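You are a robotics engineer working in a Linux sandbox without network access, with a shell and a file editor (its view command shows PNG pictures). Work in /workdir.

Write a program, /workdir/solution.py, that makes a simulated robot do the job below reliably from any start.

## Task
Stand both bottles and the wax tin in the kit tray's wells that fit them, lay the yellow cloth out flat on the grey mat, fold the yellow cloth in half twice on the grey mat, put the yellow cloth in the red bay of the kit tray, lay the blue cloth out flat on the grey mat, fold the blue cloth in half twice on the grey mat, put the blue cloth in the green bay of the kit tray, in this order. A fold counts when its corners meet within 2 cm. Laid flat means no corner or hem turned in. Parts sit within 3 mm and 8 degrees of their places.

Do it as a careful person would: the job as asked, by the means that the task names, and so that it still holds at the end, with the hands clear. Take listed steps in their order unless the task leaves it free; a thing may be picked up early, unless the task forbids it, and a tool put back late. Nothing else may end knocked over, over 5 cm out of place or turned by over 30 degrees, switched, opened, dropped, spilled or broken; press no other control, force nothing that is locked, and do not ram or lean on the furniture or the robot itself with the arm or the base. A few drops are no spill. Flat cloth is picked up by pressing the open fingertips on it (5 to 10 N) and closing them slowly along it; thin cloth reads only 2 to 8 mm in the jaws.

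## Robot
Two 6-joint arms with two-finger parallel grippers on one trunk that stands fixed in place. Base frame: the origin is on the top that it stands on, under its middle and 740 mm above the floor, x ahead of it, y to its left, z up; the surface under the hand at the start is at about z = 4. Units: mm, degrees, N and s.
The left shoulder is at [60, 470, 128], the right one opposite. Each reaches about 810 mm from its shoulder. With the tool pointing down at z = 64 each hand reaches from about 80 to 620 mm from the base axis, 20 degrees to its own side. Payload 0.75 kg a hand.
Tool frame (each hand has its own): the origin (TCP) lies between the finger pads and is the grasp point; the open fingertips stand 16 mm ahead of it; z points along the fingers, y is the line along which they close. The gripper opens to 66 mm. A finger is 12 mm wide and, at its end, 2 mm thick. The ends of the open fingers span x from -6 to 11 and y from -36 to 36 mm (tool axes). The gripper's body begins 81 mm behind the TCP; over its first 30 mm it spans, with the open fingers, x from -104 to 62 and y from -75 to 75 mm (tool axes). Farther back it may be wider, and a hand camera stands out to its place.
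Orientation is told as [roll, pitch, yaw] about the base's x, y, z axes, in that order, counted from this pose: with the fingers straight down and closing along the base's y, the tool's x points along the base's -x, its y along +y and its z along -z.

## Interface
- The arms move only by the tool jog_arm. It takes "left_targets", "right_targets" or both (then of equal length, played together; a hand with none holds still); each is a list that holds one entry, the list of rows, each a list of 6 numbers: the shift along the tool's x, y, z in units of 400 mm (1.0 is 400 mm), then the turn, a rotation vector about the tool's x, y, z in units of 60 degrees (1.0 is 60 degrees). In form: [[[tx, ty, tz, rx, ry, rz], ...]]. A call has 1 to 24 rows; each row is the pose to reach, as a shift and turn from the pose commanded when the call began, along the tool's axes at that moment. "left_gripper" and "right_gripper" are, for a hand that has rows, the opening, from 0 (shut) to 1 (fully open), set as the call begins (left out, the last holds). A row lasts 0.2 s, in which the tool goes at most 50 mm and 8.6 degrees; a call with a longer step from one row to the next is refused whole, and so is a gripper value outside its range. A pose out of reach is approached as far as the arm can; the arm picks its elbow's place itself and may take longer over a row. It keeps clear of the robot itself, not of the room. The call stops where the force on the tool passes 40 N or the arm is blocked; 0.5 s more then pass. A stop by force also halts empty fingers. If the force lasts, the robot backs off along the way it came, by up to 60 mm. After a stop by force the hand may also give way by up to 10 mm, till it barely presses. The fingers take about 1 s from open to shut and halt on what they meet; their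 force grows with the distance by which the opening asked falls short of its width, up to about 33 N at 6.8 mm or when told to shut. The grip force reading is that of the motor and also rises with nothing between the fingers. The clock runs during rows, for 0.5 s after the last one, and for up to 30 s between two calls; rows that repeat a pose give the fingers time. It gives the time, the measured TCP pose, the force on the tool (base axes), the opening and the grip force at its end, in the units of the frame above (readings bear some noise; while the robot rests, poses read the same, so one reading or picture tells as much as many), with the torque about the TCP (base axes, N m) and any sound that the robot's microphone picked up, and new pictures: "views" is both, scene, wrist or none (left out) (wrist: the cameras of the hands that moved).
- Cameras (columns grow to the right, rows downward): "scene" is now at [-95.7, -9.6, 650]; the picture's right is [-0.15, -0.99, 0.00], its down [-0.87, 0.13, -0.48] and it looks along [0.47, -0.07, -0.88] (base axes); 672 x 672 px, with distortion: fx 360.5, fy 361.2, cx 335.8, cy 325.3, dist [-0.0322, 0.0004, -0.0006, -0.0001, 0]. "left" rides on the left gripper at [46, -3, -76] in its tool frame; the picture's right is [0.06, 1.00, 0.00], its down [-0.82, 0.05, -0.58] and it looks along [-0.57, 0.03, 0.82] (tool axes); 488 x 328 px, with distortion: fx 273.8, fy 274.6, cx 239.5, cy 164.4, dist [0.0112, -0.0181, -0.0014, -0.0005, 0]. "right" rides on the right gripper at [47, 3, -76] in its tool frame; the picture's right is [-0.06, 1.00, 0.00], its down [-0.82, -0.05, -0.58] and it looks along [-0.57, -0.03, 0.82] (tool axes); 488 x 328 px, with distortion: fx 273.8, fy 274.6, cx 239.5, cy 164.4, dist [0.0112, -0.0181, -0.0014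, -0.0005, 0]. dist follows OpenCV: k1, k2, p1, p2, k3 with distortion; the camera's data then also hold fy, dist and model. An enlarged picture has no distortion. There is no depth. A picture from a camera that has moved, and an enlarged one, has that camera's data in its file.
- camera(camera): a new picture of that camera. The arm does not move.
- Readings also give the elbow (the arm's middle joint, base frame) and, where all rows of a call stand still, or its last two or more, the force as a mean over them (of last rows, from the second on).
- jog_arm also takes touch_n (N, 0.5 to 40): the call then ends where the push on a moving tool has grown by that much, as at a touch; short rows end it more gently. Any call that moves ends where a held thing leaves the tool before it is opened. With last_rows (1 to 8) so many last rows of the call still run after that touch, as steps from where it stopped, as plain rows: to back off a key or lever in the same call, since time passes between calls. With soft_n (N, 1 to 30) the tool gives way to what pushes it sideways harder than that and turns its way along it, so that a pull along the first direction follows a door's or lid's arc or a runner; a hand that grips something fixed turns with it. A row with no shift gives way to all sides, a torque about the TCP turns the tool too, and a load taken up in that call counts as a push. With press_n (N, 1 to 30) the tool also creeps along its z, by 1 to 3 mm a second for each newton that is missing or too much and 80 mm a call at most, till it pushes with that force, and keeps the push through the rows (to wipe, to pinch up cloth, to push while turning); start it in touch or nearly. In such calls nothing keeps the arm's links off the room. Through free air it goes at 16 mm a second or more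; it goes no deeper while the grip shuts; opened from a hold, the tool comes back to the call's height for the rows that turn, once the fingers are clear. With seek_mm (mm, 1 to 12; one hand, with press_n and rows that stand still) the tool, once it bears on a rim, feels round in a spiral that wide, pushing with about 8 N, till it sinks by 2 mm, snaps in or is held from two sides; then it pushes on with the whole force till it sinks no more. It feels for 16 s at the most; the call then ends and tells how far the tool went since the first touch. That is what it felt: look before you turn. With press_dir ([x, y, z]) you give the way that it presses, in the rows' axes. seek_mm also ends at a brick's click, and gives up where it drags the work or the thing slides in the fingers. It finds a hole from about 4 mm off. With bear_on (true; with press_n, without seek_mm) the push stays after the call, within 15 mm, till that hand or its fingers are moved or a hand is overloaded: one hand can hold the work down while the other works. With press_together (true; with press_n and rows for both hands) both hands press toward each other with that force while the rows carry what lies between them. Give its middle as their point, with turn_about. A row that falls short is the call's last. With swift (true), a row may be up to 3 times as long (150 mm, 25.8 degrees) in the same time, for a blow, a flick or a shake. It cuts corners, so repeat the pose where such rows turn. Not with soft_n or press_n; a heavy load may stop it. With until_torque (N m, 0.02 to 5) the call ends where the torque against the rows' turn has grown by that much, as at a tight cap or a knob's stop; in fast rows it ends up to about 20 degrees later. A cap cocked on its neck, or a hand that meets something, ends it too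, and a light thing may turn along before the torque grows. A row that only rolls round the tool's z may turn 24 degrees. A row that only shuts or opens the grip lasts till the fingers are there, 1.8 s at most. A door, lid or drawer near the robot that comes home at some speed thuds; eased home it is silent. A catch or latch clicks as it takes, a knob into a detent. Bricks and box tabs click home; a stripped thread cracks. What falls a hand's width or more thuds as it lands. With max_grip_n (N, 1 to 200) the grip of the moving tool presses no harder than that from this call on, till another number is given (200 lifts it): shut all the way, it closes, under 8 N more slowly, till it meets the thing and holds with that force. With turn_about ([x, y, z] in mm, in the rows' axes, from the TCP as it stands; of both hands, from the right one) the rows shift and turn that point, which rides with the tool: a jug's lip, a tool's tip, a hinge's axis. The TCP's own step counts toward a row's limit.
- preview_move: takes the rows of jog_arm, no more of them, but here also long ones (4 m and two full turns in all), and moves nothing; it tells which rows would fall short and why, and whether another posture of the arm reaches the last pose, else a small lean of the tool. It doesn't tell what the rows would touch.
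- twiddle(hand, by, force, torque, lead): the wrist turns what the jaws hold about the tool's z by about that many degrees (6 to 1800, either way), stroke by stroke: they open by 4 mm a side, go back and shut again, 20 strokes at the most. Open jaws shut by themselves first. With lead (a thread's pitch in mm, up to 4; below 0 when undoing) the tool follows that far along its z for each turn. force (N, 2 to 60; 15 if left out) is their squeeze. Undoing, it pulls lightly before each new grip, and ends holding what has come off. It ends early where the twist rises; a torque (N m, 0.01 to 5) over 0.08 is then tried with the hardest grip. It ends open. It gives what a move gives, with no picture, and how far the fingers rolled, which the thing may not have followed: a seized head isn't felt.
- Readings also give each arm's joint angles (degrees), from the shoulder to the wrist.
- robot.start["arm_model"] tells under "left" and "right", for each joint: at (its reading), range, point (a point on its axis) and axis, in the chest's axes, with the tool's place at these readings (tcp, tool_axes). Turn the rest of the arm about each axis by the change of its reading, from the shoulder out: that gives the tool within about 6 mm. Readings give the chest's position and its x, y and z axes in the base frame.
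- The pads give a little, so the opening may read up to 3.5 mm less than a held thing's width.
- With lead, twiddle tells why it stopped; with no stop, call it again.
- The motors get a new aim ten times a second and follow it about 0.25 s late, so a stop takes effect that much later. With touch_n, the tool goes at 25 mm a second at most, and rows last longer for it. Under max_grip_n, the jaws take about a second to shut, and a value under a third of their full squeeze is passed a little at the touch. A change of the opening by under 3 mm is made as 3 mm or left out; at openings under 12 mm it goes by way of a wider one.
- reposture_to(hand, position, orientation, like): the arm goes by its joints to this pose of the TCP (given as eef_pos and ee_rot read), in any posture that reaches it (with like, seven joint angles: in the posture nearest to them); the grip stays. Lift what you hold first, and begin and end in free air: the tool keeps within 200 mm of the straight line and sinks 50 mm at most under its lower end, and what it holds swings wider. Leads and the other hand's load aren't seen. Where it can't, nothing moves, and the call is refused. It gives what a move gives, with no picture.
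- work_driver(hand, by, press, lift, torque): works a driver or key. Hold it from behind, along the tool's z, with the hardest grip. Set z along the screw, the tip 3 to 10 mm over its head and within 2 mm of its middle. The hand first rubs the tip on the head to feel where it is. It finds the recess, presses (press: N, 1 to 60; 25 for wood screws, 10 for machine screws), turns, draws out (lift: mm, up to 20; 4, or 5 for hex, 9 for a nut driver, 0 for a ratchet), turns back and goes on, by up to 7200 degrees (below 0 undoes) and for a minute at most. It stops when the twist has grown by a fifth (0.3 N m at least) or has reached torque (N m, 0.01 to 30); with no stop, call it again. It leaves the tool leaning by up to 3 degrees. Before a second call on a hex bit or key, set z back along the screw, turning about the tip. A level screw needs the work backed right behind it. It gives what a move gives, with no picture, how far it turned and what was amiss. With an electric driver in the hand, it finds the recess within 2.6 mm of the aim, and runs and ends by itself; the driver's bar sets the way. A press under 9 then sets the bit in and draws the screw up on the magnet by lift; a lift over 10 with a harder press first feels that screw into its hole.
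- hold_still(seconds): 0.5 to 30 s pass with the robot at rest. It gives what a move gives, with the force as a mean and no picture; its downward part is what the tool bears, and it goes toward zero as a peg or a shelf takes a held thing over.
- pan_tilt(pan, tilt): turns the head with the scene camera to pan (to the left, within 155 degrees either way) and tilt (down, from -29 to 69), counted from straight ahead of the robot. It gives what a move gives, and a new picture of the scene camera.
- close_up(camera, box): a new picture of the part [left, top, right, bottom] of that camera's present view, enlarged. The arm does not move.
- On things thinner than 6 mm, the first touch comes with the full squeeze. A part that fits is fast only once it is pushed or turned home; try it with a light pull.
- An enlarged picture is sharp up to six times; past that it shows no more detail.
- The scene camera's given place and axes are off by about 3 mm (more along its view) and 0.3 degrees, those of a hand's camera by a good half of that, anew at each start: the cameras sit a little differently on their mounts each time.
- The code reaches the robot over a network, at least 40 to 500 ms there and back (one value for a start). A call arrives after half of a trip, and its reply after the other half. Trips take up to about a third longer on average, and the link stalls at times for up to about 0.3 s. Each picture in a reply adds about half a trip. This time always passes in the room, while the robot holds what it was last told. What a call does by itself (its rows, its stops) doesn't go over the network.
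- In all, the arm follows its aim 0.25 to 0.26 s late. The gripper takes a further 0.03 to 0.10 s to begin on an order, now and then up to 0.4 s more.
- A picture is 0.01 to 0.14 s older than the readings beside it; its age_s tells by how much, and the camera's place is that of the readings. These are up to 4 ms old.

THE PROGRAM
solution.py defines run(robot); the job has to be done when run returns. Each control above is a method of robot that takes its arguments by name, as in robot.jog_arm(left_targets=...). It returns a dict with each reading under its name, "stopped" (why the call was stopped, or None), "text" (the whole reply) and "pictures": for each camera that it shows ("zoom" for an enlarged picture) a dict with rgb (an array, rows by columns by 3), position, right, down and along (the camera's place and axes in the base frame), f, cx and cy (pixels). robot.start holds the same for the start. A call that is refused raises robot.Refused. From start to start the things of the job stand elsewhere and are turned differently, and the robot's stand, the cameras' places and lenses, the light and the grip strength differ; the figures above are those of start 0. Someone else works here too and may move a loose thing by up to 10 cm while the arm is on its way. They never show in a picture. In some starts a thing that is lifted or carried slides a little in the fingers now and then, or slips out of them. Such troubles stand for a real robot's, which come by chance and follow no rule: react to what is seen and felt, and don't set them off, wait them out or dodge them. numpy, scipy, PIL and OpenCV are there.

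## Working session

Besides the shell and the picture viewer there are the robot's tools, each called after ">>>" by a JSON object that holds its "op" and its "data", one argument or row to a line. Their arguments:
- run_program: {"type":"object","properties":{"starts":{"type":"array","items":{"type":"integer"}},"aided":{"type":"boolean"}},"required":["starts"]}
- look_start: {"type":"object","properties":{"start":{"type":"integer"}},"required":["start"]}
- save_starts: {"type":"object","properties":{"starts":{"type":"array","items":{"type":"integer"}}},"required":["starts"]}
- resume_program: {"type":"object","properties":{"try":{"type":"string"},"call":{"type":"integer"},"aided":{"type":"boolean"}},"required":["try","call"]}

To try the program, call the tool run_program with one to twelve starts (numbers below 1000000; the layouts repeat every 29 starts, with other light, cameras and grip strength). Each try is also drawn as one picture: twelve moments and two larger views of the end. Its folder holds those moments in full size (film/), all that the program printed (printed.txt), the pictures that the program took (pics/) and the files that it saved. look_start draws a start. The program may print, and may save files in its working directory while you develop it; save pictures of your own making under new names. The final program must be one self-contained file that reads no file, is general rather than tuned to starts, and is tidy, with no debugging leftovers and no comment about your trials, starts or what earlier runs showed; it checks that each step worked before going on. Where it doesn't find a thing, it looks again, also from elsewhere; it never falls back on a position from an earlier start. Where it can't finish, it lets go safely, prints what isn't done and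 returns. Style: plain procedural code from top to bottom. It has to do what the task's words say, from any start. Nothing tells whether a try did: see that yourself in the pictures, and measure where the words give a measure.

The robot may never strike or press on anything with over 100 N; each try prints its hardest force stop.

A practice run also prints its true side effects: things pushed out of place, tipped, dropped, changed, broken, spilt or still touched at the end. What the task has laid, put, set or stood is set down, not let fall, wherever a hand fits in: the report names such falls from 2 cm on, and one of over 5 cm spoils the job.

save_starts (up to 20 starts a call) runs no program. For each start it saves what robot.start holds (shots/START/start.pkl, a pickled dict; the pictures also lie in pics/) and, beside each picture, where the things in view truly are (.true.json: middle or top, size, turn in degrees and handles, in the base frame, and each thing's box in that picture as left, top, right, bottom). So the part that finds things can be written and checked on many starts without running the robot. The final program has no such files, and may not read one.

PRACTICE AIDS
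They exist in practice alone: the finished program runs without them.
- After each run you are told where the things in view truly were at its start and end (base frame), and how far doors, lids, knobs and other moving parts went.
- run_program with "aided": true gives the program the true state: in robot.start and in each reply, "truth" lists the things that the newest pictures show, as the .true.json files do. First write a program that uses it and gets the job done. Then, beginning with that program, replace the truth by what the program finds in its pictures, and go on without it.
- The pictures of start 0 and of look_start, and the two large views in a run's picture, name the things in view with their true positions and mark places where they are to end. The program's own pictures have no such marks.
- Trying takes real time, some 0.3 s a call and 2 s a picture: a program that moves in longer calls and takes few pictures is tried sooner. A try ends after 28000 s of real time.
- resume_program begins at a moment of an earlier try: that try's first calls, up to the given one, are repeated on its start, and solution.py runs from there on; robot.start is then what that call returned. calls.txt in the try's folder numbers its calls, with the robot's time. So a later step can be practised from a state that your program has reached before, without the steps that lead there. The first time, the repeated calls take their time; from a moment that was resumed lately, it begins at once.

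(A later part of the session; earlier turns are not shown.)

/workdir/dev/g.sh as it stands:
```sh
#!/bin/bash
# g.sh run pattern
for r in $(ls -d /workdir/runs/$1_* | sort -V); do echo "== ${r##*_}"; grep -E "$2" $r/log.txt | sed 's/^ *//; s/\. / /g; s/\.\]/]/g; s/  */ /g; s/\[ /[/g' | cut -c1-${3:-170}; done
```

>>> {"op": "run_program", "data": {
  "starts": [0,1,2,3,4,5,6,7,8,9,10,11],
  "aided": true
}}

```text
start 0: the program ran to its end; ended at 616 s after 309 calls; force stops 0; side effects: none; picture: runs/021_start0/film.png
truly, at the start (base frame, mm): white polish bottle middle [347.0, -538.0, 55.0], turned 105.0 degrees; lemon oil bottle middle [552.0, -510.0, 43.0], turned 119.0 degrees; wax tin middle [234.0, -532.0, 17.0], turned -158.0 degrees; yellow cloth middle [217.0, 231.0, 16.0], its own corners [[189.0, 257.0, 2.0], [171.0, 189.0, 36.0], [260.0, 122.0, 7.0], [281.0, 345.0, 5.0]], 40% lying open; grey mat top [345.0, -10.0, 4.0], turned -90.0 degrees; red bay of the kit tray top [267.0, -297.0, 5.0], turned -90.0 degrees; blue cloth middle [496.0, 291.0, 15.0], its own corners [[422.0, 325.0, 1.0], [485.0, 272.0, 1.0], [597.0, 255.0, 1.0], [527.0, 289.0, 33.0]], 23% lying open; green bay of the kit tray top [444.0, -297.0, 5.0], turned -90.0 degrees; kit tray middle [355.0, -330.0, 12.0], turned -90.0 degrees
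truly, at the end (base frame, mm): white polish bottle middle [347.0, -538.0, 55.0], turned 105.0 degrees; lemon oil bottle middle [552.0, -510.0, 43.0], turned 119.0 degrees; wax tin middle [234.0, -532.0, 17.0], turned -158.0 degrees; yellow cloth middle [377.0, -40.0, 14.0], its own corners [[441.0, -57.0, 5.0], [381.0, -23.0, 12.0], [325.0, -124.0, 5.0], [323.0, -79.0, 17.0]], 25% lying open; grey mat top [345.0, -10.0, 4.0], turned -90.0 degrees; red bay of the kit tray top [266.0, -296.0, 5.0], turned -90.0 degrees; blue cloth middle [439.0, -297.0, 10.0], its own corners [[488.0, -228.0, 8.0], [489.0, -232.0, 13.0], [487.0, -230.0, 22.0], [477.0, -248.0, 24.0]], 25% lying open; green bay of the kit tray top [443.0, -296.0, 5.0], turned -90.0 degrees; kit tray middle [355.0, -330.0, 12.0], turned -90.0 degrees

start 1: the program ran to its end; ended at 562 s after 303 calls; force stops 0; side effects: none; picture: runs/021_start1/film.png
truly, at the start (base frame, mm): white polish bottle middle [180.0, -535.0, 55.0], turned 179.0 degrees; lemon oil bottle middle [386.0, -569.0, 43.0], turned -100.0 degrees; wax tin middle [266.0, -517.0, 17.0], turned 173.0 degrees; yellow cloth middle [287.0, 342.0, 17.0], its own corners [[278.0, 355.0, 1.0], [223.0, 269.0, 18.0], [318.0, 224.0, 1.0], [360.0, 449.0, 5.0]], 41% lying open; grey mat top [395.0, -10.0, 4.0], turned -90.0 degrees; red bay of the kit tray top [317.0, -297.0, 5.0], turned -90.0 degrees; blue cloth middle [554.0, 245.0, 14.0], its own corners [[470.0, 299.0, 1.0], [526.0, 255.0, 1.0], [649.0, 195.0, 1.0], [645.0, 319.0, 1.0]], 30% lying open; green bay of the kit tray top [494.0, -297.0, 5.0], turned -90.0 degrees; kit tray middle [405.0, -330.0, 12.0], turned -90.0 degrees
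truly, at the end (base frame, mm): white polish bottle middle [180.0, -535.0, 55.0], turned 179.0 degrees; lemon oil bottle middle [386.0, -569.0, 43.0], turned -100.0 degrees; wax tin middle [266.0, -517.0, 17.0], turned 173.0 degrees; yellow cloth middle [405.0, 74.0, 14.0], its own corners [[271.0, 94.0, 5.0], [396.0, 129.0, 5.0], [450.0, 141.0, 5.0], [296.0, 72.0, 28.0]], 32% lying open; grey mat top [395.0, -10.0, 4.0], turned -90.0 degrees; red bay of the kit tray top [317.0, -297.0, 5.0], turned -90.0 degrees; blue cloth middle [346.0, -124.0, 14.0], its own corners [[279.0, -103.0, 5.0], [284.0, -155.0, 7.0], [512.0, -142.0, 21.0], [326.0, -193.0, 22.0]], 45% lying open; green bay of the kit tray top [494.0, -297.0, 5.0], turned -90.0 degrees; kit tray middle [405.0, -330.0, 12.0], turned -90.0 degrees

start 2: the program ran to its end; ended at 661 s after 325 calls; force stops 0; side effects: none; picture: runs/021_start2/film.png
truly, at the start (base frame, mm): white polish bottle middle [421.0, -581.0, 55.0], turned -85.0 degrees; lemon oil bottle middle [308.0, -534.0, 43.0], turned -30.0 degrees; wax tin middle [533.0, -538.0, 17.0], turned -53.0 degrees; yellow cloth middle [279.0, 255.0, 16.0], its own corners [[252.0, 277.0, 1.0], [199.0, 187.0, 2.0], [284.0, 133.0, 27.0], [386.0, 299.0, 4.0]], 40% lying open; grey mat top [395.0, -10.0, 4.0], turned -90.0 degrees; red bay of the kit tray top [316.0, -297.0, 5.0], turned -90.0 degrees; blue cloth middle [582.0, 227.0, 14.0], its own corners [[503.0, 284.0, 1.0], [554.0, 233.0, 1.0], [691.0, 173.0, 1.0], [640.0, 319.0, 1.0]], 32% lying open; green bay of the kit tray top [493.0, -297.0, 5.0], turned -90.0 degrees; kit tray middle [405.0, -330.0, 12.0], turned -90.0 degrees
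truly, at the end (base frame, mm): white polish bottle middle [421.0, -581.0, 55.0], turned -85.0 degrees; lemon oil bottle middle [308.0, -534.0, 43.0], turned -30.0 degrees; wax tin middle [533.0, -538.0, 17.0], turned -53.0 degrees; yellow cloth middle [322.0, -312.0, 9.0], its own corners [[383.0, -272.0, 9.0], [384.0, -269.0, 9.0], [378.0, -233.0, 6.0], [368.0, -249.0, 21.0]], 29% lying open; grey mat top [395.0, -10.0, 4.0], turned -90.0 degrees; red bay of the kit tray top [316.0, -298.0, 5.0], turned -90.0 degrees; blue cloth middle [339.0, -18.0, 10.0], its own corners [[244.0, 80.0, 19.0], [418.0, 19.0, 29.0], [254.0, -139.0, 11.0], [409.0, -22.0, 5.0]], 43% lying open; green bay of the kit tray top [493.0, -297.0, 5.0], turned -90.0 degrees; kit tray middle [404.0, -331.0, 12.0], turned -90.0 degrees

start 3: the program ran to its end; ended at 674 s after 384 calls; force stops 0; side effects: none; picture: runs/021_start3/film.png
truly, at the start (base frame, mm): white polish bottle middle [267.0, -634.0, 55.0], turned 23.0 degrees; lemon oil bottle middle [460.0, -589.0, 43.0], turned 18.0 degrees; wax tin middle [583.0, -597.0, 17.0], turned -161.0 degrees; yellow cloth middle [246.0, 256.0, 15.0], its own corners [[248.0, 259.0, 1.0], [169.0, 234.0, 30.0], [237.0, 137.0, 1.0], [350.0, 284.0, 2.0]], 39% lying open; grey mat top [395.0, -60.0, 4.0], turned -90.0 degrees; red bay of the kit tray top [316.0, -347.0, 5.0], turned -90.0 degrees; blue cloth middle [548.0, 212.0, 15.0], its own corners [[459.0, 218.0, 1.0], [532.0, 197.0, 1.0], [639.0, 176.0, 1.0], [615.0, 298.0, 1.0]], 29% lying open; green bay of the kit tray top [493.0, -347.0, 5.0], turned -90.0 degrees; kit tray middle [405.0, -380.0, 12.0], turned -90.0 degrees
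truly, at the end (base frame, mm): white polish bottle middle [267.0, -634.0, 55.0], turned 23.0 degrees; lemon oil bottle middle [460.0, -589.0, 43.0], turned 18.0 degrees; wax tin middle [583.0, -597.0, 17.0], turned -161.0 degrees; yellow cloth middle [328.0, -354.0, 11.0], its own corners [[358.0, -294.0, 6.0], [335.0, -280.0, 18.0], [401.0, -286.0, 17.0], [350.0, -284.0, 9.0]], 29% lying open; grey mat top [395.0, -60.0, 4.0], turned -90.0 degrees; red bay of the kit tray top [316.0, -347.0, 5.0], turned -90.0 degrees; blue cloth middle [482.0, -337.0, 16.0], its own corners [[503.0, -232.0, 35.0], [454.0, -226.0, 18.0], [531.0, -271.0, 6.0], [545.0, -399.0, 6.0]], 30% lying open; green bay of the kit tray top [493.0, -347.0, 5.0], turned -90.0 degrees; kit tray middle [405.0, -380.0, 12.0], turned -90.0 degrees

start 4: the program ran to its end; ended at 766 s after 437 calls; force stops 1, the hardest at 42 N; side effects: none; picture: runs/021_start4/film.png
truly, at the start (base frame, mm): white polish bottle middle [380.0, -519.0, 55.0], turned 83.0 degrees; lemon oil bottle middle [202.0, -551.0, 43.0], turned 93.0 degrees; wax tin middle [645.0, -528.0, 17.0], turned -30.0 degrees; yellow cloth middle [286.0, 326.0, 14.0], its own corners [[270.0, 340.0, 1.0], [186.0, 272.0, 2.0], [279.0, 204.0, 1.0], [377.0, 380.0, 1.0]], 43% lying open; grey mat top [395.0, -10.0, 4.0], turned -90.0 degrees; red bay of the kit tray top [316.0, -297.0, 5.0], turned -90.0 degrees; blue cloth middle [549.0, 260.0, 17.0], its own corners [[480.0, 307.0, 1.0], [532.0, 247.0, 1.0], [611.0, 166.0, 1.0], [550.0, 234.0, 42.0]], 25% lying open; green bay of the kit tray top [493.0, -297.0, 5.0], turned -90.0 degrees; kit tray middle [405.0, -330.0, 12.0], turned -90.0 degrees
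truly, at the end (base frame, mm): white polish bottle middle [380.0, -519.0, 55.0], turned 83.0 degrees; lemon oil bottle middle [202.0, -551.0, 43.0], turned 93.0 degrees; wax tin middle [645.0, -528.0, 17.0], turned -30.0 degrees; yellow cloth middle [332.0, 35.0, 12.0], its own corners [[275.0, 118.0, 15.0], [322.0, 39.0, 7.0], [222.0, 19.0, 6.0], [328.0, 54.0, 13.0]], 25% lying open; grey mat top [395.0, -10.0, 4.0], turned -90.0 degrees; red bay of the kit tray top [317.0, -297.0, 5.0], turned -90.0 degrees; blue cloth middle [475.0, -299.0, 17.0], its own corners [[449.0, -416.0, 24.0], [402.0, -184.0, 14.0], [385.0, -203.0, 24.0], [451.0, -426.0, 32.0]], 46% lying open; green bay of the kit tray top [494.0, -297.0, 5.0], turned -90.0 degrees; kit tray middle [405.0, -330.0, 12.0], turned -90.0 degrees

start 5: the program ran to its end; ended at 615 s after 348 calls; force stops 1, the hardest at 47 N; side effects: none; picture: runs/021_start5/film.png
truly, at the start (base frame, mm): white polish bottle middle [129.0, -585.0, 55.0], turned -157.0 degrees; lemon oil bottle middle [321.0, -529.0, 43.0], turned -172.0 degrees; wax tin middle [471.0, -537.0, 17.0], turned 169.0 degrees; yellow cloth middle [137.0, 248.0, 16.0], its own corners [[136.0, 261.0, 1.0], [64.0, 190.0, 21.0], [114.0, 141.0, 6.0], [254.0, 308.0, 2.0]], 40% lying open; grey mat top [295.0, -10.0, 4.0], turned -90.0 degrees; red bay of the kit tray top [216.0, -297.0, 5.0], turned -90.0 degrees; blue cloth middle [465.0, 251.0, 14.0], its own corners [[390.0, 305.0, 1.0], [450.0, 246.0, 1.0], [547.0, 201.0, 1.0], [549.0, 335.0, 1.0]], 31% lying open; green bay of the kit tray top [393.0, -297.0, 5.0], turned -90.0 degrees
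truly, at the end (base frame, mm): white polish bottle middle [129.0, -585.0, 55.0], turned -157.0 degrees; lemon oil bottle middle [321.0, -529.0, 43.0], turned -172.0 degrees; wax tin middle [471.0, -537.0, 17.0], turned 169.0 degrees; yellow cloth middle [218.0, -318.0, 10.0], its own corners [[303.0, -282.0, 6.0], [254.0, -256.0, 11.0], [288.0, -272.0, 13.0], [240.0, -231.0, 13.0]], 30% lying open; grey mat top [295.0, -10.0, 4.0], turned -90.0 degrees; red bay of the kit tray top [219.0, -305.0, 5.0], turned -92.0 degrees; blue cloth middle [356.0, -277.0, 19.0], its own corners [[273.0, -163.0, 5.0], [407.0, -242.0, 8.0], [455.0, -394.0, 20.0], [371.0, -184.0, 1.0]], 39% lying open; green bay of the kit tray top [396.0, -311.0, 5.0], turned -92.0 degrees; kit tray middle [307.0, -341.0, 12.0], turned -92.0 degrees

start 6: the program ran to its end; ended at 699 s after 400 calls; force stops 0; side effects: none; picture: runs/021_start6/film.png
truly, at the start (base frame, mm): white polish bottle middle [371.0, -511.0, 55.0], turned -114.0 degrees; lemon oil bottle middle [472.0, -568.0, 43.0], turned 166.0 degrees; wax tin middle [204.0, -515.0, 17.0], turned -61.0 degrees; yellow cloth middle [264.0, 292.0, 15.0], its own corners [[224.0, 283.0, 1.0], [223.0, 194.0, 2.0], [325.0, 186.0, 8.0], [317.0, 374.0, 1.0]], 42% lying open; grey mat top [395.0, -10.0, 4.0], turned -90.0 degrees; red bay of the kit tray top [316.0, -297.0, 5.0], turned -90.0 degrees; blue cloth middle [568.0, 302.0, 15.0], its own corners [[482.0, 286.0, 1.0], [562.0, 287.0, 1.0], [677.0, 333.0, 1.0], [564.0, 417.0, 1.0]], 32% lying open; green bay of the kit tray top [493.0, -297.0, 5.0], turned -90.0 degrees; kit tray middle [405.0, -330.0, 12.0], turned -90.0 degrees
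truly, at the end (base frame, mm): white polish bottle middle [371.0, -511.0, 55.0], turned -114.0 degrees; lemon oil bottle middle [472.0, -568.0, 43.0], turned 166.0 degrees; wax tin middle [204.0, -515.0, 17.0], turned -61.0 degrees; yellow cloth middle [326.0, -313.0, 9.0], its own corners [[386.0, -243.0, 17.0], [386.0, -250.0, 19.0], [389.0, -276.0, 6.0], [388.0, -274.0, 6.0]], 27% lying open; grey mat top [395.0, -10.0, 4.0], turned -90.0 degrees; red bay of the kit tray top [316.0, -297.0, 5.0], turned -90.0 degrees; blue cloth middle [499.0, -313.0, 10.0], its own corners [[557.0, -253.0, 14.0], [563.0, -271.0, 6.0], [559.0, -257.0, 6.0], [536.0, -243.0, 7.0]], 26% lying open; green bay of the kit tray top [493.0, -297.0, 5.0], turned -90.0 degrees; kit tray middle [405.0, -330.0, 12.0], turned -90.0 degrees

start 7: the program ran to its end; ended at 541 s after 281 calls; force stops 2, the hardest at 47 N; side effects: none; picture: runs/021_start7/film.png
truly, at the start (base frame, mm): white polish bottle middle [375.0, -566.0, 55.0], turned -136.0 degrees; lemon oil bottle middle [516.0, -588.0, 43.0], turned 52.0 degrees; wax tin middle [211.0, -581.0, 17.0], turned 179.0 degrees; yellow cloth middle [177.0, 240.0, 17.0], its own corners [[174.0, 234.0, 1.0], [105.0, 203.0, 21.0], [241.0, 139.0, 1.0], [244.0, 333.0, 1.0]], 37% lying open; grey mat top [345.0, -60.0, 4.0], turned -90.0 degrees; red bay of the kit tray top [266.0, -347.0, 5.0], turned -90.0 degrees; blue cloth middle [478.0, 209.0, 13.0], its own corners [[403.0, 249.0, 3.0], [473.0, 192.0, 0.0], [562.0, 168.0, 1.0], [550.0, 290.0, 14.0]], 26% lying open; green bay of the kit tray top [443.0, -347.0, 5.0], turned -90.0 degrees; kit tray middle [355.0, -380.0, 12.0], turned -90.0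 degrees
truly, at the end (base frame, mm): white polish bottle middle [375.0, -566.0, 55.0], turned -136.0 degrees; lemon oil bottle middle [516.0, -588.0, 43.0], turned 52.0 degrees; wax tin middle [211.0, -581.0, 17.0], turned 179.0 degrees; yellow cloth middle [294.0, -14.0, 19.0], its own corners [[289.0, 30.0, 13.0], [217.0, -101.0, 26.0], [208.0, -20.0, 11.0], [375.0, -56.0, 25.0]], 36% lying open; grey mat top [345.0, -60.0, 4.0], turned -90.0 degrees; red bay of the kit tray top [266.0, -347.0, 5.0], turned -90.0 degrees; blue cloth middle [271.0, -42.0, 12.0], its own corners [[229.0, -181.0, 7.0], [233.0, -173.0, 21.0], [216.0, 65.0, 11.0], [212.0, 70.0, 5.0]], 38% lying open; green bay of the kit tray top [443.0, -347.0, 5.0], turned -90.0 degrees; kit tray middle [355.0, -380.0, 12.0], turned -90.0 degrees

start 8: the program ran to its end; ended at 570 s after 294 calls; force stops 0; side effects: none; picture: runs/021_start8/film.png
truly, at the start (base frame, mm): white polish bottle middle [208.0, -515.0, 55.0], turned -150.0 degrees; lemon oil bottle middle [462.0, -502.0, 43.0], turned -141.0 degrees; wax tin middle [396.0, -630.0, 17.0], turned 77.0 degrees; yellow cloth middle [284.0, 319.0, 15.0], its own corners [[275.0, 334.0, 1.0], [227.0, 229.0, 1.0], [318.0, 206.0, 1.0], [369.0, 426.0, 5.0]], 43% lying open; grey mat top [395.0, -10.0, 4.0], turned -90.0 degrees; red bay of the kit tray top [316.0, -297.0, 5.0], turned -90.0 degrees; blue cloth middle [571.0, 243.0, 14.0], its own corners [[478.0, 259.0, 1.0], [556.0, 231.0, 1.0], [678.0, 226.0, 1.0], [621.0, 344.0, 1.0]], 31% lying open; green bay of the kit tray top [493.0, -297.0, 5.0], turned -90.0 degrees; kit tray middle [405.0, -330.0, 12.0], turned -90.0 degrees
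truly, at the end (base frame, mm): white polish bottle middle [208.0, -515.0, 55.0], turned -150.0 degrees; lemon oil bottle middle [462.0, -502.0, 43.0], turned -141.0 degrees; wax tin middle [396.0, -630.0, 17.0], turned 77.0 degrees; yellow cloth middle [360.0, 42.0, 11.0], its own corners [[349.0, 92.0, 17.0], [498.0, 95.0, 5.0], [272.0, 138.0, 5.0], [281.0, 43.0, 7.0]], 46% lying open; grey mat top [395.0, -10.0, 4.0], turned -90.0 degrees; red bay of the kit tray top [316.0, -297.0, 5.0], turned -90.0 degrees; blue cloth middle [417.0, -19.0, 11.0], its own corners [[549.0, 60.0, 18.0], [486.0, -151.0, 12.0], [284.0, -111.0, 5.0], [340.0, 117.0, 29.0]], 86% lying open; green bay of the kit tray top [493.0, -297.0, 5.0], turned -90.0 degrees; kit tray middle [405.0, -330.0, 12.0], turned -90.0 degrees

start 9: the program ran to its end; ended at 556 s after 329 calls; force stops 0; side effects: none; picture: runs/021_start9/film.png
truly, at the start (base frame, mm): white polish bottle middle [350.0, -628.0, 55.0], turned 91.0 degrees; lemon oil bottle middle [600.0, -546.0, 43.0], turned -76.0 degrees; wax tin middle [421.0, -558.0, 17.0], turned -155.0 degrees; yellow cloth middle [252.0, 242.0, 14.0], its own corners [[230.0, 255.0, 1.0], [182.0, 176.0, 1.0], [240.0, 119.0, 5.0], [378.0, 304.0, 4.0]], 46% lying open; grey mat top [395.0, -10.0, 4.0], turned -90.0 degrees; red bay of the kit tray top [316.0, -297.0, 5.0], turned -90.0 degrees; blue cloth middle [501.0, 276.0, 13.0], its own corners [[417.0, 321.0, 1.0], [476.0, 266.0, 1.0], [604.0, 231.0, 1.0], [532.0, 268.0, 13.0]], 27% lying open; green bay of the kit tray top [493.0, -297.0, 5.0], turned -90.0 degrees
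truly, at the end (base frame, mm): white polish bottle middle [350.0, -628.0, 55.0], turned 91.0 degrees; lemon oil bottle middle [600.0, -546.0, 43.0], turned -76.0 degrees; wax tin middle [421.0, -558.0, 17.0], turned -155.0 degrees; yellow cloth middle [297.0, -314.0, 16.0], its own corners [[234.0, -227.0, 32.0], [248.0, -230.0, 18.0], [259.0, -279.0, 9.0], [360.0, -338.0, 16.0]], 25% lying open; grey mat top [395.0, -10.0, 4.0], turned -90.0 degrees; red bay of the kit tray top [315.0, -307.0, 5.0], turned -88.0 degrees; blue cloth middle [475.0, -285.0, 16.0], its own corners [[392.0, -190.0, 30.0], [526.0, -260.0, 6.0], [601.0, -318.0, 32.0], [414.0, -189.0, 44.0]], 35% lying open; green bay of the kit tray top [492.0, -302.0, 5.0], turned -88.0 degrees; kit tray middle [404.0, -338.0, 12.0], turned -88.0 degrees

start 10: the program ran to its end; ended at 577 s after 329 calls; force stops 0; side effects: none; picture: runs/021_start10/film.png
truly, at the start (base frame, mm): white polish bottle middle [352.0, -521.0, 55.0], turned 57.0 degrees; lemon oil bottle middle [366.0, -592.0, 43.0], turned 113.0 degrees; wax tin middle [572.0, -540.0, 17.0], turned -10.0 degrees; yellow cloth middle [265.0, 297.0, 19.0], its own corners [[269.0, 308.0, 1.0], [197.0, 236.0, 1.0], [241.0, 198.0, 1.0], [374.0, 306.0, 3.0]], 33% lying open; grey mat top [395.0, -10.0, 4.0], turned -90.0 degrees; red bay of the kit tray top [316.0, -297.0, 5.0], turned -90.0 degrees; blue cloth middle [519.0, 340.0, 16.0], its own corners [[428.0, 351.0, 1.0], [500.0, 332.0, 1.0], [613.0, 303.0, 1.0], [548.0, 346.0, 26.0]], 25% lying open; green bay of the kit tray top [493.0, -297.0, 5.0], turned -90.0 degrees; kit tray middle [405.0, -330.0, 12.0], turned -90.0 degrees
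truly, at the end (base frame, mm): white polish bottle middle [352.0, -521.0, 55.0], turned 57.0 degrees; lemon oil bottle middle [366.0, -592.0, 43.0], turned 113.0 degrees; wax tin middle [572.0, -540.0, 17.0], turned -10.0 degrees; yellow cloth middle [319.0, -326.0, 12.0], its own corners [[268.0, -238.0, 6.0], [266.0, -268.0, 24.0], [255.0, -310.0, 6.0], [287.0, -267.0, 6.0]], 27% lying open; grey mat top [395.0, -10.0, 4.0], turned -90.0 degrees; red bay of the kit tray top [316.0, -297.0, 5.0], turned -90.0 degrees; blue cloth middle [489.0, -308.0, 10.0], its own corners [[423.0, -213.0, 13.0], [436.0, -210.0, 10.0], [438.0, -300.0, 6.0], [438.0, -314.0, 6.0]], 34% lying open; green bay of the kit tray top [493.0, -297.0, 5.0], turned -90.0 degrees; kit tray middle [405.0, -330.0, 12.0], turned -90.0 degrees

start 11: the program ran to its end; ended at 549 s after 311 calls; force stops 0; side effects: none; picture: runs/021_start11/film.png
truly, at the start (base frame, mm): white polish bottle middle [486.0, -515.0, 55.0], turned 177.0 degrees; lemon oil bottle middle [530.0, -587.0, 43.0], turned -125.0 degrees; wax tin middle [355.0, -547.0, 17.0], turned -103.0 degrees; yellow cloth middle [278.0, 325.0, 15.0], its own corners [[269.0, 328.0, 1.0], [242.0, 234.0, 1.0], [299.0, 216.0, 1.0], [360.0, 433.0, 6.0]], 41% lying open; grey mat top [395.0, -10.0, 4.0], turned -90.0 degrees; red bay of the kit tray top [316.0, -297.0, 5.0], turned -90.0 degrees; blue cloth middle [565.0, 263.0, 14.0], its own corners [[470.0, 273.0, 1.0], [545.0, 260.0, 1.0], [678.0, 267.0, 1.0], [615.0, 357.0, 1.0]], 30% lying open; green bay of the kit tray top [493.0, -297.0, 5.0], turned -90.0 degrees; kit tray middle [405.0, -330.0, 12.0], turned -90.0 degrees
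truly, at the end (base frame, mm): white polish bottle middle [486.0, -515.0, 55.0], turned 177.0 degrees; lemon oil bottle middle [530.0, -587.0, 43.0], turned -125.0 degrees; wax tin middle [355.0, -547.0, 17.0], turned -103.0 degrees; yellow cloth middle [303.0, -273.0, 17.0], its own corners [[274.0, -182.0, 16.0], [230.0, -197.0, 42.0], [356.0, -317.0, 6.0], [320.0, -228.0, 8.0]], 32% lying open; grey mat top [395.0, -10.0, 4.0], turned -90.0 degrees; red bay of the kit tray top [316.0, -297.0, 5.0], turned -90.0 degrees; blue cloth middle [492.0, -297.0, 11.0], its own corners [[548.0, -288.0, 6.0], [534.0, -280.0, 12.0], [546.0, -209.0, 27.0], [540.0, -214.0, 28.0]], 31% lying open; green bay of the kit tray top [493.0, -297.0, 5.0], turned -90.0 degrees; kit tray middle [405.0, -330.0, 12.0], turned -90.0 degrees
```

```bash
cd /workdir; dev/g.sh 021 'CASE|SEEN|PINCH|SETBACK|GIVEUP|SPAN|IRON|SLID|FOLD|STOW' 150 | sed "s/'//g; s/\.0//g; s/SEEN [a-z]* area//; s/CASE//" | awk '/^PINCH|^SPAN/{gsub(/[ (),\[\]]+/," "); printf "%s; ",$0; next}1' | head -175
```

```text
== start0
 0 yellow lay=30 depth=26 fold=30 tilt=30 share=0.45 scoop=1 iron=hover
 0.39 [184 179 205 150] [5 66 19 14] rag 55 | 0.4 top 56 D[78, 115, 127, 153, 193, 224] z[2 36 7 5]
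PINCH 0 l 1.4 33 ;  0.53 [388 330 294 163] [12 232 11 23] rag 85 | 0.53 top 35 D[95, 143, 166, 199, 250, 338] z[6 5 4 10]
PINCH 0 l 2.2 5.2 r 1.4 33 ; SPAN 187 way 1 2.2 1.4 ;  0.93 [253 243 250 226] [3 3 9 3] rag 23 | 0.89 top 31 o95/0/5 o95/0/2 o66/2/15 o82/1/8
PINCH 0 l 1.8 33.2 r 1.4 32.8 ; SPAN 201 way 1 1.8 1.4 ;  10 [254 252 254 257] [5 7 5 18] rag 12 | 0.97 top 17 o103/0/1 o106/0/1 o117/0/6 m124/0/1
FOLD1
PINCH 0 l 0 26.4 r 1.4 33 ; PINCH 8 l 0 25.7 r 1.4 33 ; PINCH 16 l 0 24.1 r 1.4 33 ; GIVEUP the cloth was not caught
 0 blue lay=18 depth=32 fold=18 tilt=18 share=0.45 scoop=1 iron=pin
 0.24 [120 159 126 139] [9 20 4 36] rag 41 | 0.23 top 48 D[55, 82, 84, 113, 116, 188] z[1 1 1 33]
PINCH 0 l 1.8 32.8 ;  0.52 [133 191 175 255] [9 3 0 14] rag 7 | 0.51 top 37 D[20, 122, 156, 167, 198, 214] z[19 3 21 10]
PINCH 0 l 1.8 32.9 r 2.2 32.7 ; SPAN 195 way 1 1.8 1.8 ;  0.62 [248 124 252 198] [11 4 1 17] rag 20 | 0.6 top 25 D[39, 133, 222, 228, 247, 265] z[7 7 18 5]
PINCH 0 l 1.4 32.7 r 1.8 29.2 ; SPAN 187 way 1 1.4 1.8 ;  0.51 [243 258 252 249] [3 72 7 7] rag 122 | 0.97 top 19 o99/0/1 X16/82/5 U133/1/15 o87/2/6
PINCH 0 l 4 12.8 r 1.8 33.3 ; SPAN 216 way 1 2.2 1.8 ;  0.94 [253 248 236 247] [10 4 8 2] rag 9 | 0.9 top 39 o95/1/1 o102/1/2 o116/1/12 U133/0/19
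IRON 3
 0.94 [249 246 243 247] [9 4 9 3] rag 7 | 0.9 top 39 o97/1/1 o101/1/2 o108/1/13 o111/1/10
FOLD1
PINCH 0 l 2.2 32.7 r 1.4 32.8 ;  0.52 [259 132 254 134] [13 6 15 4] rag 8 | 0.47 top 44 D[9, 14, 240, 246, 250, 257] z[6 12 5 5]
FOLD2
PINCH 0 r 2.2 33.1 ;  0.26 [137 129 120 141] [9 10 7 7] rag 2 | 0.24 top 49 D[9, 14, 20, 24, 25, 32] z[6 12 25 26]
 0.26 [142 133 117 135] [7 10 2 15] rag 5 | 0.24 top 47 D[7, 12, 14, 15, 18, 22] z[5 11 20 23]
STOW
PINCH 0 r 4.3 33.4 ; STOWED [6, 9, 14, 21, 23, 28] [8 13 22 24] 0.25 [[63, -55], [45, 68], [-78, 56], [-65, -59]] 37
== start1
 1 yellow lay=30 depth=26 fold=30 tilt=0 share=0.5 scoop=1 iron=hover
 0.40 [237 212 185 161] [2 121 14 11] rag 66 | 0.41 top 57 D[103, 106, 125, 137, 227, 229] z[1 18 1 5]
PINCH 0 l 1.7 33.2 ;  0.38 [122 334 71 272] [1 16 30 8] rag 30 | 0.37 top 30 D[84, 131, 166, 193, 248, 329] z[7 20 20 22]
PINCH 0 l 1.4 33.3 r 1.7 33.1 ; SPAN 238 way 1 1 1.7 ;  0.75 [219 155 276 249] [5 11 8 1] rag 11 | 0.73 top 32 D[91, 204, 236, 251, 251, 339] z[25 6 12 5]
PINCH 0 l 1.7 32.4 r 1.4 33 ; SPAN 192 way 1 1.7 1.4 ;  0.85 [203 256 232 247] [2 8 20 6] rag 3 | 0.83 top 21 D[156, 205, 234, 250, 258, 338] z[17 13 21 6]
PINCH 0 l 1.7 30.9 r 2 33.1 ; SETBACK out of reach
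 0.84 [204 253 227 255] [0 11 20 3] rag 22 | 0.82 top 22 D[155, 202, 220, 252, 252, 333] z[13 18 22 6]
PINCH 0 r 1.7 9.6 ;  0.46 [112 323 151 262] [16 28 34 51] rag 42 | 0.46 top 42 D[74, 108, 114, 220, 226, 317] z[19 5 42 5]
PINCH 0 l 2 33.3 r 1.4 32.5 ; SPAN 195 way -1 2 1.4 ;  0.44 [260 173 200 140] [37 19 44 1] rag 39 | 0.43 top 35 D[45, 69, 89, 191, 215, 233] z[8 14 25 5]
 1 blue lay=18 depth=32 fold=18 tilt=0 share=0.3 scoop=0 iron=pin
 0.28 [110 158 123 185] [5 19 5 12] rag 42 | 0.3 top 47 D[71, 124, 135, 137, 176, 207] z[1 1 1 1]
PINCH 0 l 2 6.6 ;  0.41 [263 128 282 114] [42 13 7 19] rag 40 | 0.38 top 54 D[89, 126, 150, 176, 223, 296] z[13 5 3 15]
PINCH 0 l 1.7 32.8 r 1.4 25.9 ; SPAN 196 way 1 1.7 1.4 ;  0.71 [184 226 232 206] [4 6 0 4] rag 18 | 0.7 top 33 D[128, 199, 212, 217, 218, 302] z[21 5 15 5]
PINCH 0 l 2 32.5 r 1.4 32.7 ; SETBACK out of reach
 0.71 [182 223 231 217] [7 12 8 5] rag 15 | 0.69 top 31 D[120, 193, 205, 216, 217, 291] z[16 5 29 5]
PINCH 0 r 1.7 32.6 ;  0.68 [254 285 312 78] [13 3 37 11] rag 16 | 0.65 top 30 D[100, 141, 212, 233, 234, 310] z[16 26 6 22]
PINCH 0 l 2 33 r 2 32.6 ; SPAN 202 way 1 2 2 ;  0.66 [244 260 225 215] [15 84 2 6] rag 70 | 0.85 top 29 D[188, 231, 232, 255, 318, 319] z[5 5 10 5]
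PINCH 0 l 0 17.7 r 1.7 32.8 ; PINCH 8 l 1.7 32.9 r 1.7 32.9 ; SPAN 253 way 1 1.7 1.4 ;  0.44 [168 359 196 176] [9 49 72 10] rag 32 | 0.45 top 44 D[52, 59, 103, 193, 229, 237] z[5 7 21 22]
== start2
 2 yellow lay=18 depth=26 fold=30 tilt=30 share=0.3 scoop=0 iron=hover
 0.40 [169 177 190 142] [19 20 20 10] rag 54 | 0.4 top 52 D[104, 104, 136, 150, 196, 218] z[1 2 27 4]
PINCH 0 l 1.8 32.8 r 1.6 32.7 ; SPAN 181 way -1 1.8 1.8 ;  0.47 [79 261 249 227] [26 4 32 7] rag 29 | 0.48 top 48 D[92, 139, 214, 216, 227, 233] z[5 48 14 21]
PINCH 0 l 1.6 32.9 r 1.8 32.3 ; SPAN 182 way -1 1.4 1.6 ;  0.95 [245 256 257 237] [17 13 7 4] rag 8 | 0.93 top 20 o104/0/3 U165/1/15 o99/1/1 o108/1/1
IRON 1
 0.99 [257 259 252 247] [26 15 7 3] rag 22 | 0.96 top 19 X152/1/1 U168/1/15 o99/1/1 o108/0/1
SLIDE [15.8 -9.5]
 0.97 [256 255 244 251] [26 15 10 0] rag 19 | 0.95 top 20 o116/0/4 U166/0/15 o102/1/1 o110/1/1
SLID [10.3 -3.9]
FOLD1
PINCH 0 l 1.6 33 r 1.6 32.6 ;  0.52 [253 129 261 128] [1 8 1 3] rag 1 | 0.49 top 23 D[17, 25, 218, 231, 236, 249] z[15 23 7 10]
FOLD2
PINCH 0 r 2.1 33.2 ;  0.27 [141 127 128 135] [4 8 9 4] rag 10 | 0.27 top 29 D[15, 20, 28, 29, 31, 34] z[7 18 18 29]
 0.27 [132 127 138 134] [3 0 7 2] rag 4 | 0.29 top 25 D[7, 11, 26, 33, 33, 40] z[6 5 1 9]
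STOW
PINCH 0 r 2.3 32.9 ; STOWED [3, 24, 28, 30, 37, 39] [9 9 6 21] 0.29 [[68, -75], [62, 65], [-62, 59], [-59, -79]] 25
 2 blue lay=30 depth=32 fold=18 tilt=30 share=0.45 scoop=1 iron=pin
 0.33 [90 211 141 171] [3 11 9 24] rag 19 | 0.32 top 48 D[72, 122, 141, 150, 155, 218] z[1 1 1 1]
PINCH 0 l 1.8 33.5 ;  0.36 [256 132 263 80] [14 12 3 13] rag 23 | 0.36 top 30 D[44, 102, 123, 195, 229, 270] z[5 1 16 17]
PINCH 0 l 1.6 33.4 r 2.1 33.5 ; SPAN 217 way 1 1.6 2.1 ;  0.47 [232 236 275 25] [2 17 12 0] rag 19 | 0.44 top 41 D[32, 159, 177, 226, 242, 257] z[8 19 15 8]
PINCH 0 l 1.6 33.1 r 2.3 33 ; SPAN 153 way 1 1.6 2.1 ;  0.67 [235 159 203 259] [34 14 12 7] rag 23 | 0.65 top 48 D[124, 191, 234, 242, 251, 296] z[9 11 12 24]
PINCH 0 l 1.6 32.7 r 1.6 33 ; SPAN 195 way -1 1.6 1.6 ;  0.37 [361 258 175 50] [74 34 2 39] rag 212 | 0.37 top 42 D[37, 186, 189, 212, 213, 228] z[14 42 17 5]
PINCH 0 l 2.5 4.3 r 1.6 32.7 ; SPAN 197 way 1 1.8 1.6 ;  0.32 [68 159 248 185] [6 12 9 1] rag 39 | 0.33 top 45 D[48, 157, 191, 204, 208, 218] z[7 5 13 14]
PINCH 0 l 1.8 32.6 r 1.6 33 ; SPAN 179 way -1 1.8 1.6 ;  0.43 [289 166 127 179] [7 20 24 18] rag 28 | 0.43 top 29 D[48, 185, 194, 194, 219, 228] z[19 29 11 5]
== start3
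 3 yellow lay=18 depth=32 fold=30 tilt=18 share=0.45 scoop=1 iron=hover
 0.38 [170 185 147 177] [14 22 17 55] rag 38 | 0.39 top 52 D[88, 105, 122, 122, 185, 190] z[1 30 1 2]
PINCH 0 l 1.7 19.9 ;  0.39 [143 303 70 321] [74 24 7 15] rag 41 | 0.38 top 34 D[80, 110, 157, 193, 250, 324] z[8 5 17 30]
PINCH 0 l 1.7 19.3 r 2.3 20.4 ; SPAN 239 way 1 1.5 2.3 ;  0.82 [253 261 247 254] [1 4 75 9] rag 65 | 0.78 top 25 D[121, 225, 239, 244, 252, 351] z[1 5 16 5]
PINCH 0 l 1.9 20.1 r 4.8 19.8 ; SPAN 217 way 1 1.9 1.9 ;  0.98 [248 251 254 252] [3 3 12 17] rag 4 | 0.95 top 22 o104/0/1 o114/1/8 o93/1/18 X173/9/8
IRON 2
 0.98 [247 249 255 253] [3 2 3 17] rag 3 | 0.95 top 19 o104/0/1 o112/1/8 o85/1/15 X176/10/8
IRON 3
 10 [251 252 258 253] [3 4 1 12] rag 3 | 0.96 top 18 o104/1/1 o116/0/9 o87/1/14 U163/4/13
SLIDE [-43.6 -33.2]
 0.95 [252 256 259 223] [2 9 3 13] rag 5 | 0.93 top 31 o107/1/1 o113/0/9 o82/1/15 U166/5/12
SLID [-5.9 -2.1]
FOLD1
PINCH 0 l 1.7 20 r 1.5 20 ;  0.51 [259 125 256 128] [2 3 1 2] rag 2 | 0.5 top 17 D[13, 24, 237, 243, 253, 260] z[10 5 5 11]
FOLD2
PINCH 0 r 1.7 20 ;  0.34 [203 121 129 195] [50 1 0 2] rag 22 | 0.35 top 26 D[8, 31, 32, 124, 141, 146] z[10 22 1 9]
 0.35 [113 167 179 178] [3 3 21 43] rag 26 | 0.36 top 30 D[11, 26, 36, 81, 92, 113] z[5 14 1 5]
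STOW
PINCH 0 r 2.5 20.3 ; STOWED [13, 18, 29, 45, 52, 66] [6 18 17 9] 0.29 [[85, -48], [85, 60], [-49, 56], [-33, -80]] 32
 3 blue lay=30 depth=26 fold=18 tilt=30 share=0.45 scoop=1 iron=pin
 0.27 [178 148 91 166] [0 55 3 5] rag 51 | 0.29 top 53 D[76, 109, 124, 131, 175, 185] z[1 1 1 1]
PINCH 0 l 2.1 4.5 ;  0.56 [163 262 141 288] [15 32 16 21] rag 20 | 0.53 top 45 D[10, 145, 152, 173, 182, 319] z[7 6 5 11]
PINCH 0 l 2.1 19.9 r 2.7 20.6 ; SPAN 193 way 1 2.1 2.7 ;  0.70 [245 125 266 226] [1 6 3 1] rag 28 | 0.67 top 26 D[140, 182, 184, 219, 245, 320] z[5 5 22 7]
PINCH 0 l 2.7 3.9 r 1.7 20.1 ; SPAN 208 way 1 1.9 1.7 ;  0.98 [248 253 258 250] [19 1 13 9] rag 12 | 0.96 top 21 U137/3/16 o96/1/5 m124/1/17 o107/2/4
IRON 0
 0.99 [254 249 254 259] [20 0 13 8] rag 12 | 0.96 top 21 m120/1/7 o98/1/5 U130/1/17 o104/1/3
IRON 2
 0.99 [250 255 257 253] [21 1 11 7] rag 9 | 0.98 top 21 U145/5/17 o96/1/5 m124/1/17 o97/2/7
FOLD1
PINCH 0 l 1.7 19.7 r 1.7 20 ;  0.52 [258 137 258 121] [7 9 4 1] rag 4 | 0.51 top 21 D[13, 15, 240, 247, 250, 257] z[21 5 5 12]
FOLD2
PINCH 0 r 8.6 20 ;  0.33 [192 131 125 154] [18 3 1 0] rag 9 | 0.32 top 33 D[4, 8, 9, 150, 151, 155] z[9 5 5 1]
 0.34 [208 132 120 165] [24 9 3 3] rag 12 | 0.35 top 31 D[8, 21, 29, 155, 163, 170] z[6 5 5 5]
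STOW
PINCH 0 r 1.9 20.2 ; STOWED [52, 56, 90, 129, 175, 196] [35 18 6 6] 0.3 [[54, -76], [10, 114], [-84, 78], [-26, -66]] 41
== start4
 4 yellow lay=30 depth=32 fold=18 tilt=0 share=0.3 scoop=1 iron=hover
 0.45 [210 190 192 149] [42 22 26 21] rag 35 | 0.43 top 49 D[108, 114, 115, 136, 201, 219] z[1 2 1 1]
PINCH 0 l 1.7 29.6 ;  0.47 [135 183 219 367] [20 65 9 47] rag 53 | 0.49 top 30 D[92, 143, 161, 173, 218, 334] z[14 5 1 14]
PINCH 0 l 1.7 30.3 r 1.7 29.8 ; SPAN 261 way 1 1.7 1.7 ;  0.50 [59 178 340 244] [5 4 1 38] rag 33 | 0.46 top 44 D[36, 207, 223, 234, 242, 317] z[7 5 5 16]
PINCH 0 l 1.7 30 r 1.9 29.7 ; SPAN 256 way -1 1.7 1.9 ;  0.38 [291 177 66 225] [10 4 5 3] rag 55 | 0.4 top 41 D[19, 220, 223, 229, 233, 270] z[16 24 15 13]
PINCH 0 l 1.7 30.5 r 2.1 30.2 ; SPAN 223 way 1 1.7 2.1 ;  0.46 [68 199 298 206] [7 12 6 6] rag 28 | 0.45 top 34 D[73, 186, 190, 238, 239, 306] z[20 5 25 18]
PINCH 0 l 0 23.2 r 1.7 27.8 ; PINCH 8 l 0 22 r 1.7 28.1 ; PINCH 16 l 0 21.8 r 1.7 28.2 ; SETBACK the cloth was not caught
 0.45 [85 185 303 194] [9 10 5 3] rag 25 | 0.45 top 32 D[55, 186, 190, 223, 225, 310] z[20 5 21 16]
PINCH 0 l 1.7 29.4 ;  0.35 [201 276 18 194] [11 28 23 14] rag 224 | 0.35 top 30 D[23, 93, 110, 170, 176, 233] z[10 13 1 5]
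 4 blue lay=18 depth=26 fold=30 tilt=0 share=0.5 scoop=0 iron=pin
 0.25 [148 142 133 189] [33 12 10 52] rag 53 | 0.25 top 48 D[47, 79, 100, 109, 113, 192] z[1 1 1 42]
PINCH 0 l 2.9 30.3 ;  0.40 [257 219 207 56] [6 28 10 15] rag 13 | 0.41 top 39 D[76, 123, 129, 157, 193, 212] z[7 13 5 1]
PINCH 0 l 2.1 30.2 r 1.7 30.3 ; SPAN 232 way 1 1.9 1.7 ;  0.36 [287 358 3 209] [4 48 40 38] rag 239 | 0.47 top 30 D[73, 185, 232, 244, 250, 256] z[5 5 5 29]
PINCH 0 l 0 21.5 r 0 23.2 ; PINCH 8 l 1.9 30 r 1.7 29.7 ; SPAN 213 way -1 1.9 1.5 ;  0.43 [272 227 95 167] [15 6 16 4] rag 29 | 0.44 top 37 D[28, 182, 200, 234, 240, 243] z[15 17 5 17]
PINCH 0 l 2.1 29.7 r 1.7 26.1 ; SPAN 196 way -1 1.9 1.7 ;  0.82 [231 245 242 209] [14 8 4 24] rag 24 | 0.78 top 31 D[201, 220, 231, 240, 314, 315] z[5 9 5 5]
PINCH 0 l 2.9 30.3 r 1.9 30 ; SPAN 214 way 1 2.3 1.7 ;  0.87 [251 253 266 175] [1 11 12 2] rag 24 | 0.84 top 29 D[201, 234, 241, 247, 312, 338] z[12 8 8 14]
PINCH 0 l 2.1 30.1 r 1.7 30.2 ; SPAN 204 way -1 1.9 1.7 ;  11 [253 254 255 258] [19 3 5 9] rag 9 | 0.97 top 25 m122/0/15 o90/1/4 X157/1/1 X177/3/6
IRON 0
 12 [254 251 255 265] [11 4 4 13] rag 8 | 0.98 top 26 o110/1/11 o91/0/4 X158/1/1 X178/3/6
IRON 2
 11 [253 257 257 252] [11 3 10 2] rag 9 | 0.99 top 24 o108/0/12 o89/1/3 X143/6/1 X149/3/7
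IRON 3
 10 [254 257 256 248] [11 3 8 1] rag 8 | 0.99 top 18 o107/0/12 o91/1/2 X150/6/1 m130/1/5
SLIDE [-12 8.6]
 11 [257 254 255 250] [12 4 7 1] rag 8 | 0.97 top 19 o108/0/13 o91/1/2 X166/0/1 m125/2/9
SLID [-1.1 0.7]
FOLD1
PINCH 0 l 2.7 30.6 r 1.7 29.3 ;  0.40 [326 135 229 578] [71 1 7 229] rag 134 | 0.5 top 26 D[10, 16, 244, 245, 255, 257] z[5 5 8 13]
FOLD2
PINCH 0 r 9 30.3 ;  0.39 [261 133 42 267] [17 4 10 5] rag 56 | 0.49 top 24 D[10, 16, 244, 248, 249, 253] z[5 5 8 13]
 0.39 [253 128 259 140] [0 12 0 98] rag 68 | 0.48 top 28 D[14, 18, 238, 243, 254, 259] z[5 5 5 14]
STOW
PINCH 0 r 2.1 30.1 ; STOWED [13, 27, 222, 233, 237, 248] [24 14 24 32] 0.46 [[68, -102], [20, 129], [-107, 94], [-50, -126]] 41
== start5
 5 yellow lay=30 depth=32 fold=18 tilt=30 share=0.45 scoop=0 iron=hover
 0.39 [208 182 163 163] [4 75 14 9] rag 52 | 0.4 top 50 D[72, 103, 122, 127, 218, 224] z[1 21 6 2]
PINCH 0 l 2.8 7 r 1.4 33.4 ; SPAN 172 way -1 2.2 1.3 ;  0.89 [220 228 255 257] [20 5 7 9] rag 8 | 0.87 top 21 U154/12/14 m121/0/17 o113/1/1 o95/1/1
PINCH 0 l 1.6 33.3 r 1.8 33.5 ; SPAN 211 way -1 1.5 1.7 ;  10 [254 256 254 255] [12 17 4 9] rag 3 | 0.98 top 17 U158/1/13 U171/15/10 o110/1/1 o108/1/1
IRON 0
 10 [256 251 253 257] [11 17 3 11] rag 3 | 0.98 top 16 U155/1/12 U170/15/10 o110/1/1 o114/1/1
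IRON 1
 11 [257 256 255 255] [11 17 3 8] rag 3 | 0.98 top 22 U155/1/13 U165/4/18 o112/1/1 o109/0/1
SLIDE [20.4 2.5]
 0.99 [256 249 251 258] [12 17 1 13] rag 4 | 0.97 top 22 U154/0/12 U170/4/18 o112/1/1 m121/0/1
SLID [8 2.6]
FOLD1
PINCH 0 l 1.9 33.2 r 1.7 32.5 ;  0.53 [260 133 260 134] [9 18 0 1] rag 5 | 0.51 top 19 D[8, 17, 237, 242, 251, 256] z[9 13 19 13]
FOLD2
PINCH 0 r 1.6 32.9 ;  0.35 [194 126 127 185] [41 18 1 6] rag 20 | 0.35 top 31 D[7, 38, 43, 114, 148, 153] z[3 13 17 18]
 0.31 [122 169 149 129] [3 1 20 2] rag 13 | 0.31 top 29 D[26, 34, 43, 59, 75, 97] z[1 7 8 1]
STOW
PINCH 0 r 2.2 32.5 ; STOWED [20, 28, 38, 57, 63, 82] [6 11 13 13] 0.3 [[54, -79], [84, 25], [-60, 55], [-58, -82]] 28
 5 blue lay=18 depth=26 fold=30 tilt=30 share=0.3 scoop=1 iron=pin
 0.28 [110 149 148 179] [9 14 34 11] rag 64 | 0.31 top 50 D[84, 107, 133, 134, 162, 188] z[1 1 1 1]
PINCH 0 l 1.6 32.5 ;  0.54 [150 212 206 303] [8 42 28 21] rag 26 | 0.53 top 35 D[53, 110, 131, 203, 228, 331] z[11 5 16 13]
PINCH 0 l 1.7 32.7 r 1.7 33.1 ; SPAN 221 way 1 1.6 1.7 ;  0.71 [254 44 340 284] [2 22 3 40] rag 61 | 0.67 top 28 D[70, 193, 240, 242, 243, 312] z[7 1 5 24]
PINCH 0 l 1.7 32.9 r 1.6 33.2 ; SPAN 200 way 1 1.6 1.6 ;  0.97 [252 245 244 257] [1 8 3 1] rag 5 | 0.96 top 17 o88/1/1 o115/1/4 o89/0/4 o92/1/9
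FOLD1
PINCH 0 l 1.5 33.6 r 1.6 32.5 ;  0.52 [254 127 261 132] [4 9 2 2] rag 1 | 0.5 top 17 D[6, 17, 240, 244, 252, 256] z[12 8 5 10]
FOLD2
PINCH 0 r 1.7 32.8 ;  0.35 [216 126 124 165] [15 11 0 2] rag 24 | 0.36 top 35 D[18, 18, 26, 173, 180, 194] z[10 7 7 18]
 0.40 [218 148 183 139] [20 4 16 28] rag 24 | 0.4 top 38 D[28, 31, 32, 172, 188, 203] z[1 5 12 12]
STOW
PINCH 0 r 1.8 32.9 ; STOWED [69, 100, 156, 160, 227, 294] [5 8 20 1] 0.39 [[60, -83], [-22, 138], [-135, 115], [14, -97]] 47
== start6
 6 yellow lay=18 depth=26 fold=18 tilt=30 share=0.45 scoop=1 iron=pin
 0.41 [173 190 204 153] [40 24 28 18] rag 55 | 0.42 top 56 D[89, 102, 130, 140, 188, 203] z[1 2 8 1]
PINCH 0 l 1.6 29.1 ;  0.47 [132 187 368 179] [45 5 38 18] rag 40 | 0.44 top 36 D[76, 121, 191, 212, 222, 316] z[21 20 7 5]
PINCH 0 l 1.9 25.9 r 1.8 28.7 ; SPAN 168 way 1 1.8 1.8 ;  0.64 [118 248 208 264] [4 7 9 8] rag 8 | 0.64 top 30 D[127, 187, 230, 237, 243, 320] z[8 5 15 5]
PINCH 0 l 1.6 29.2 r 1.8 27.2 ; SETBACK out of reach
 0.63 [120 244 204 270] [9 17 12 7] rag 9 | 0.63 top 30 D[102, 181, 227, 232, 237, 294] z[7 5 14 5]
```

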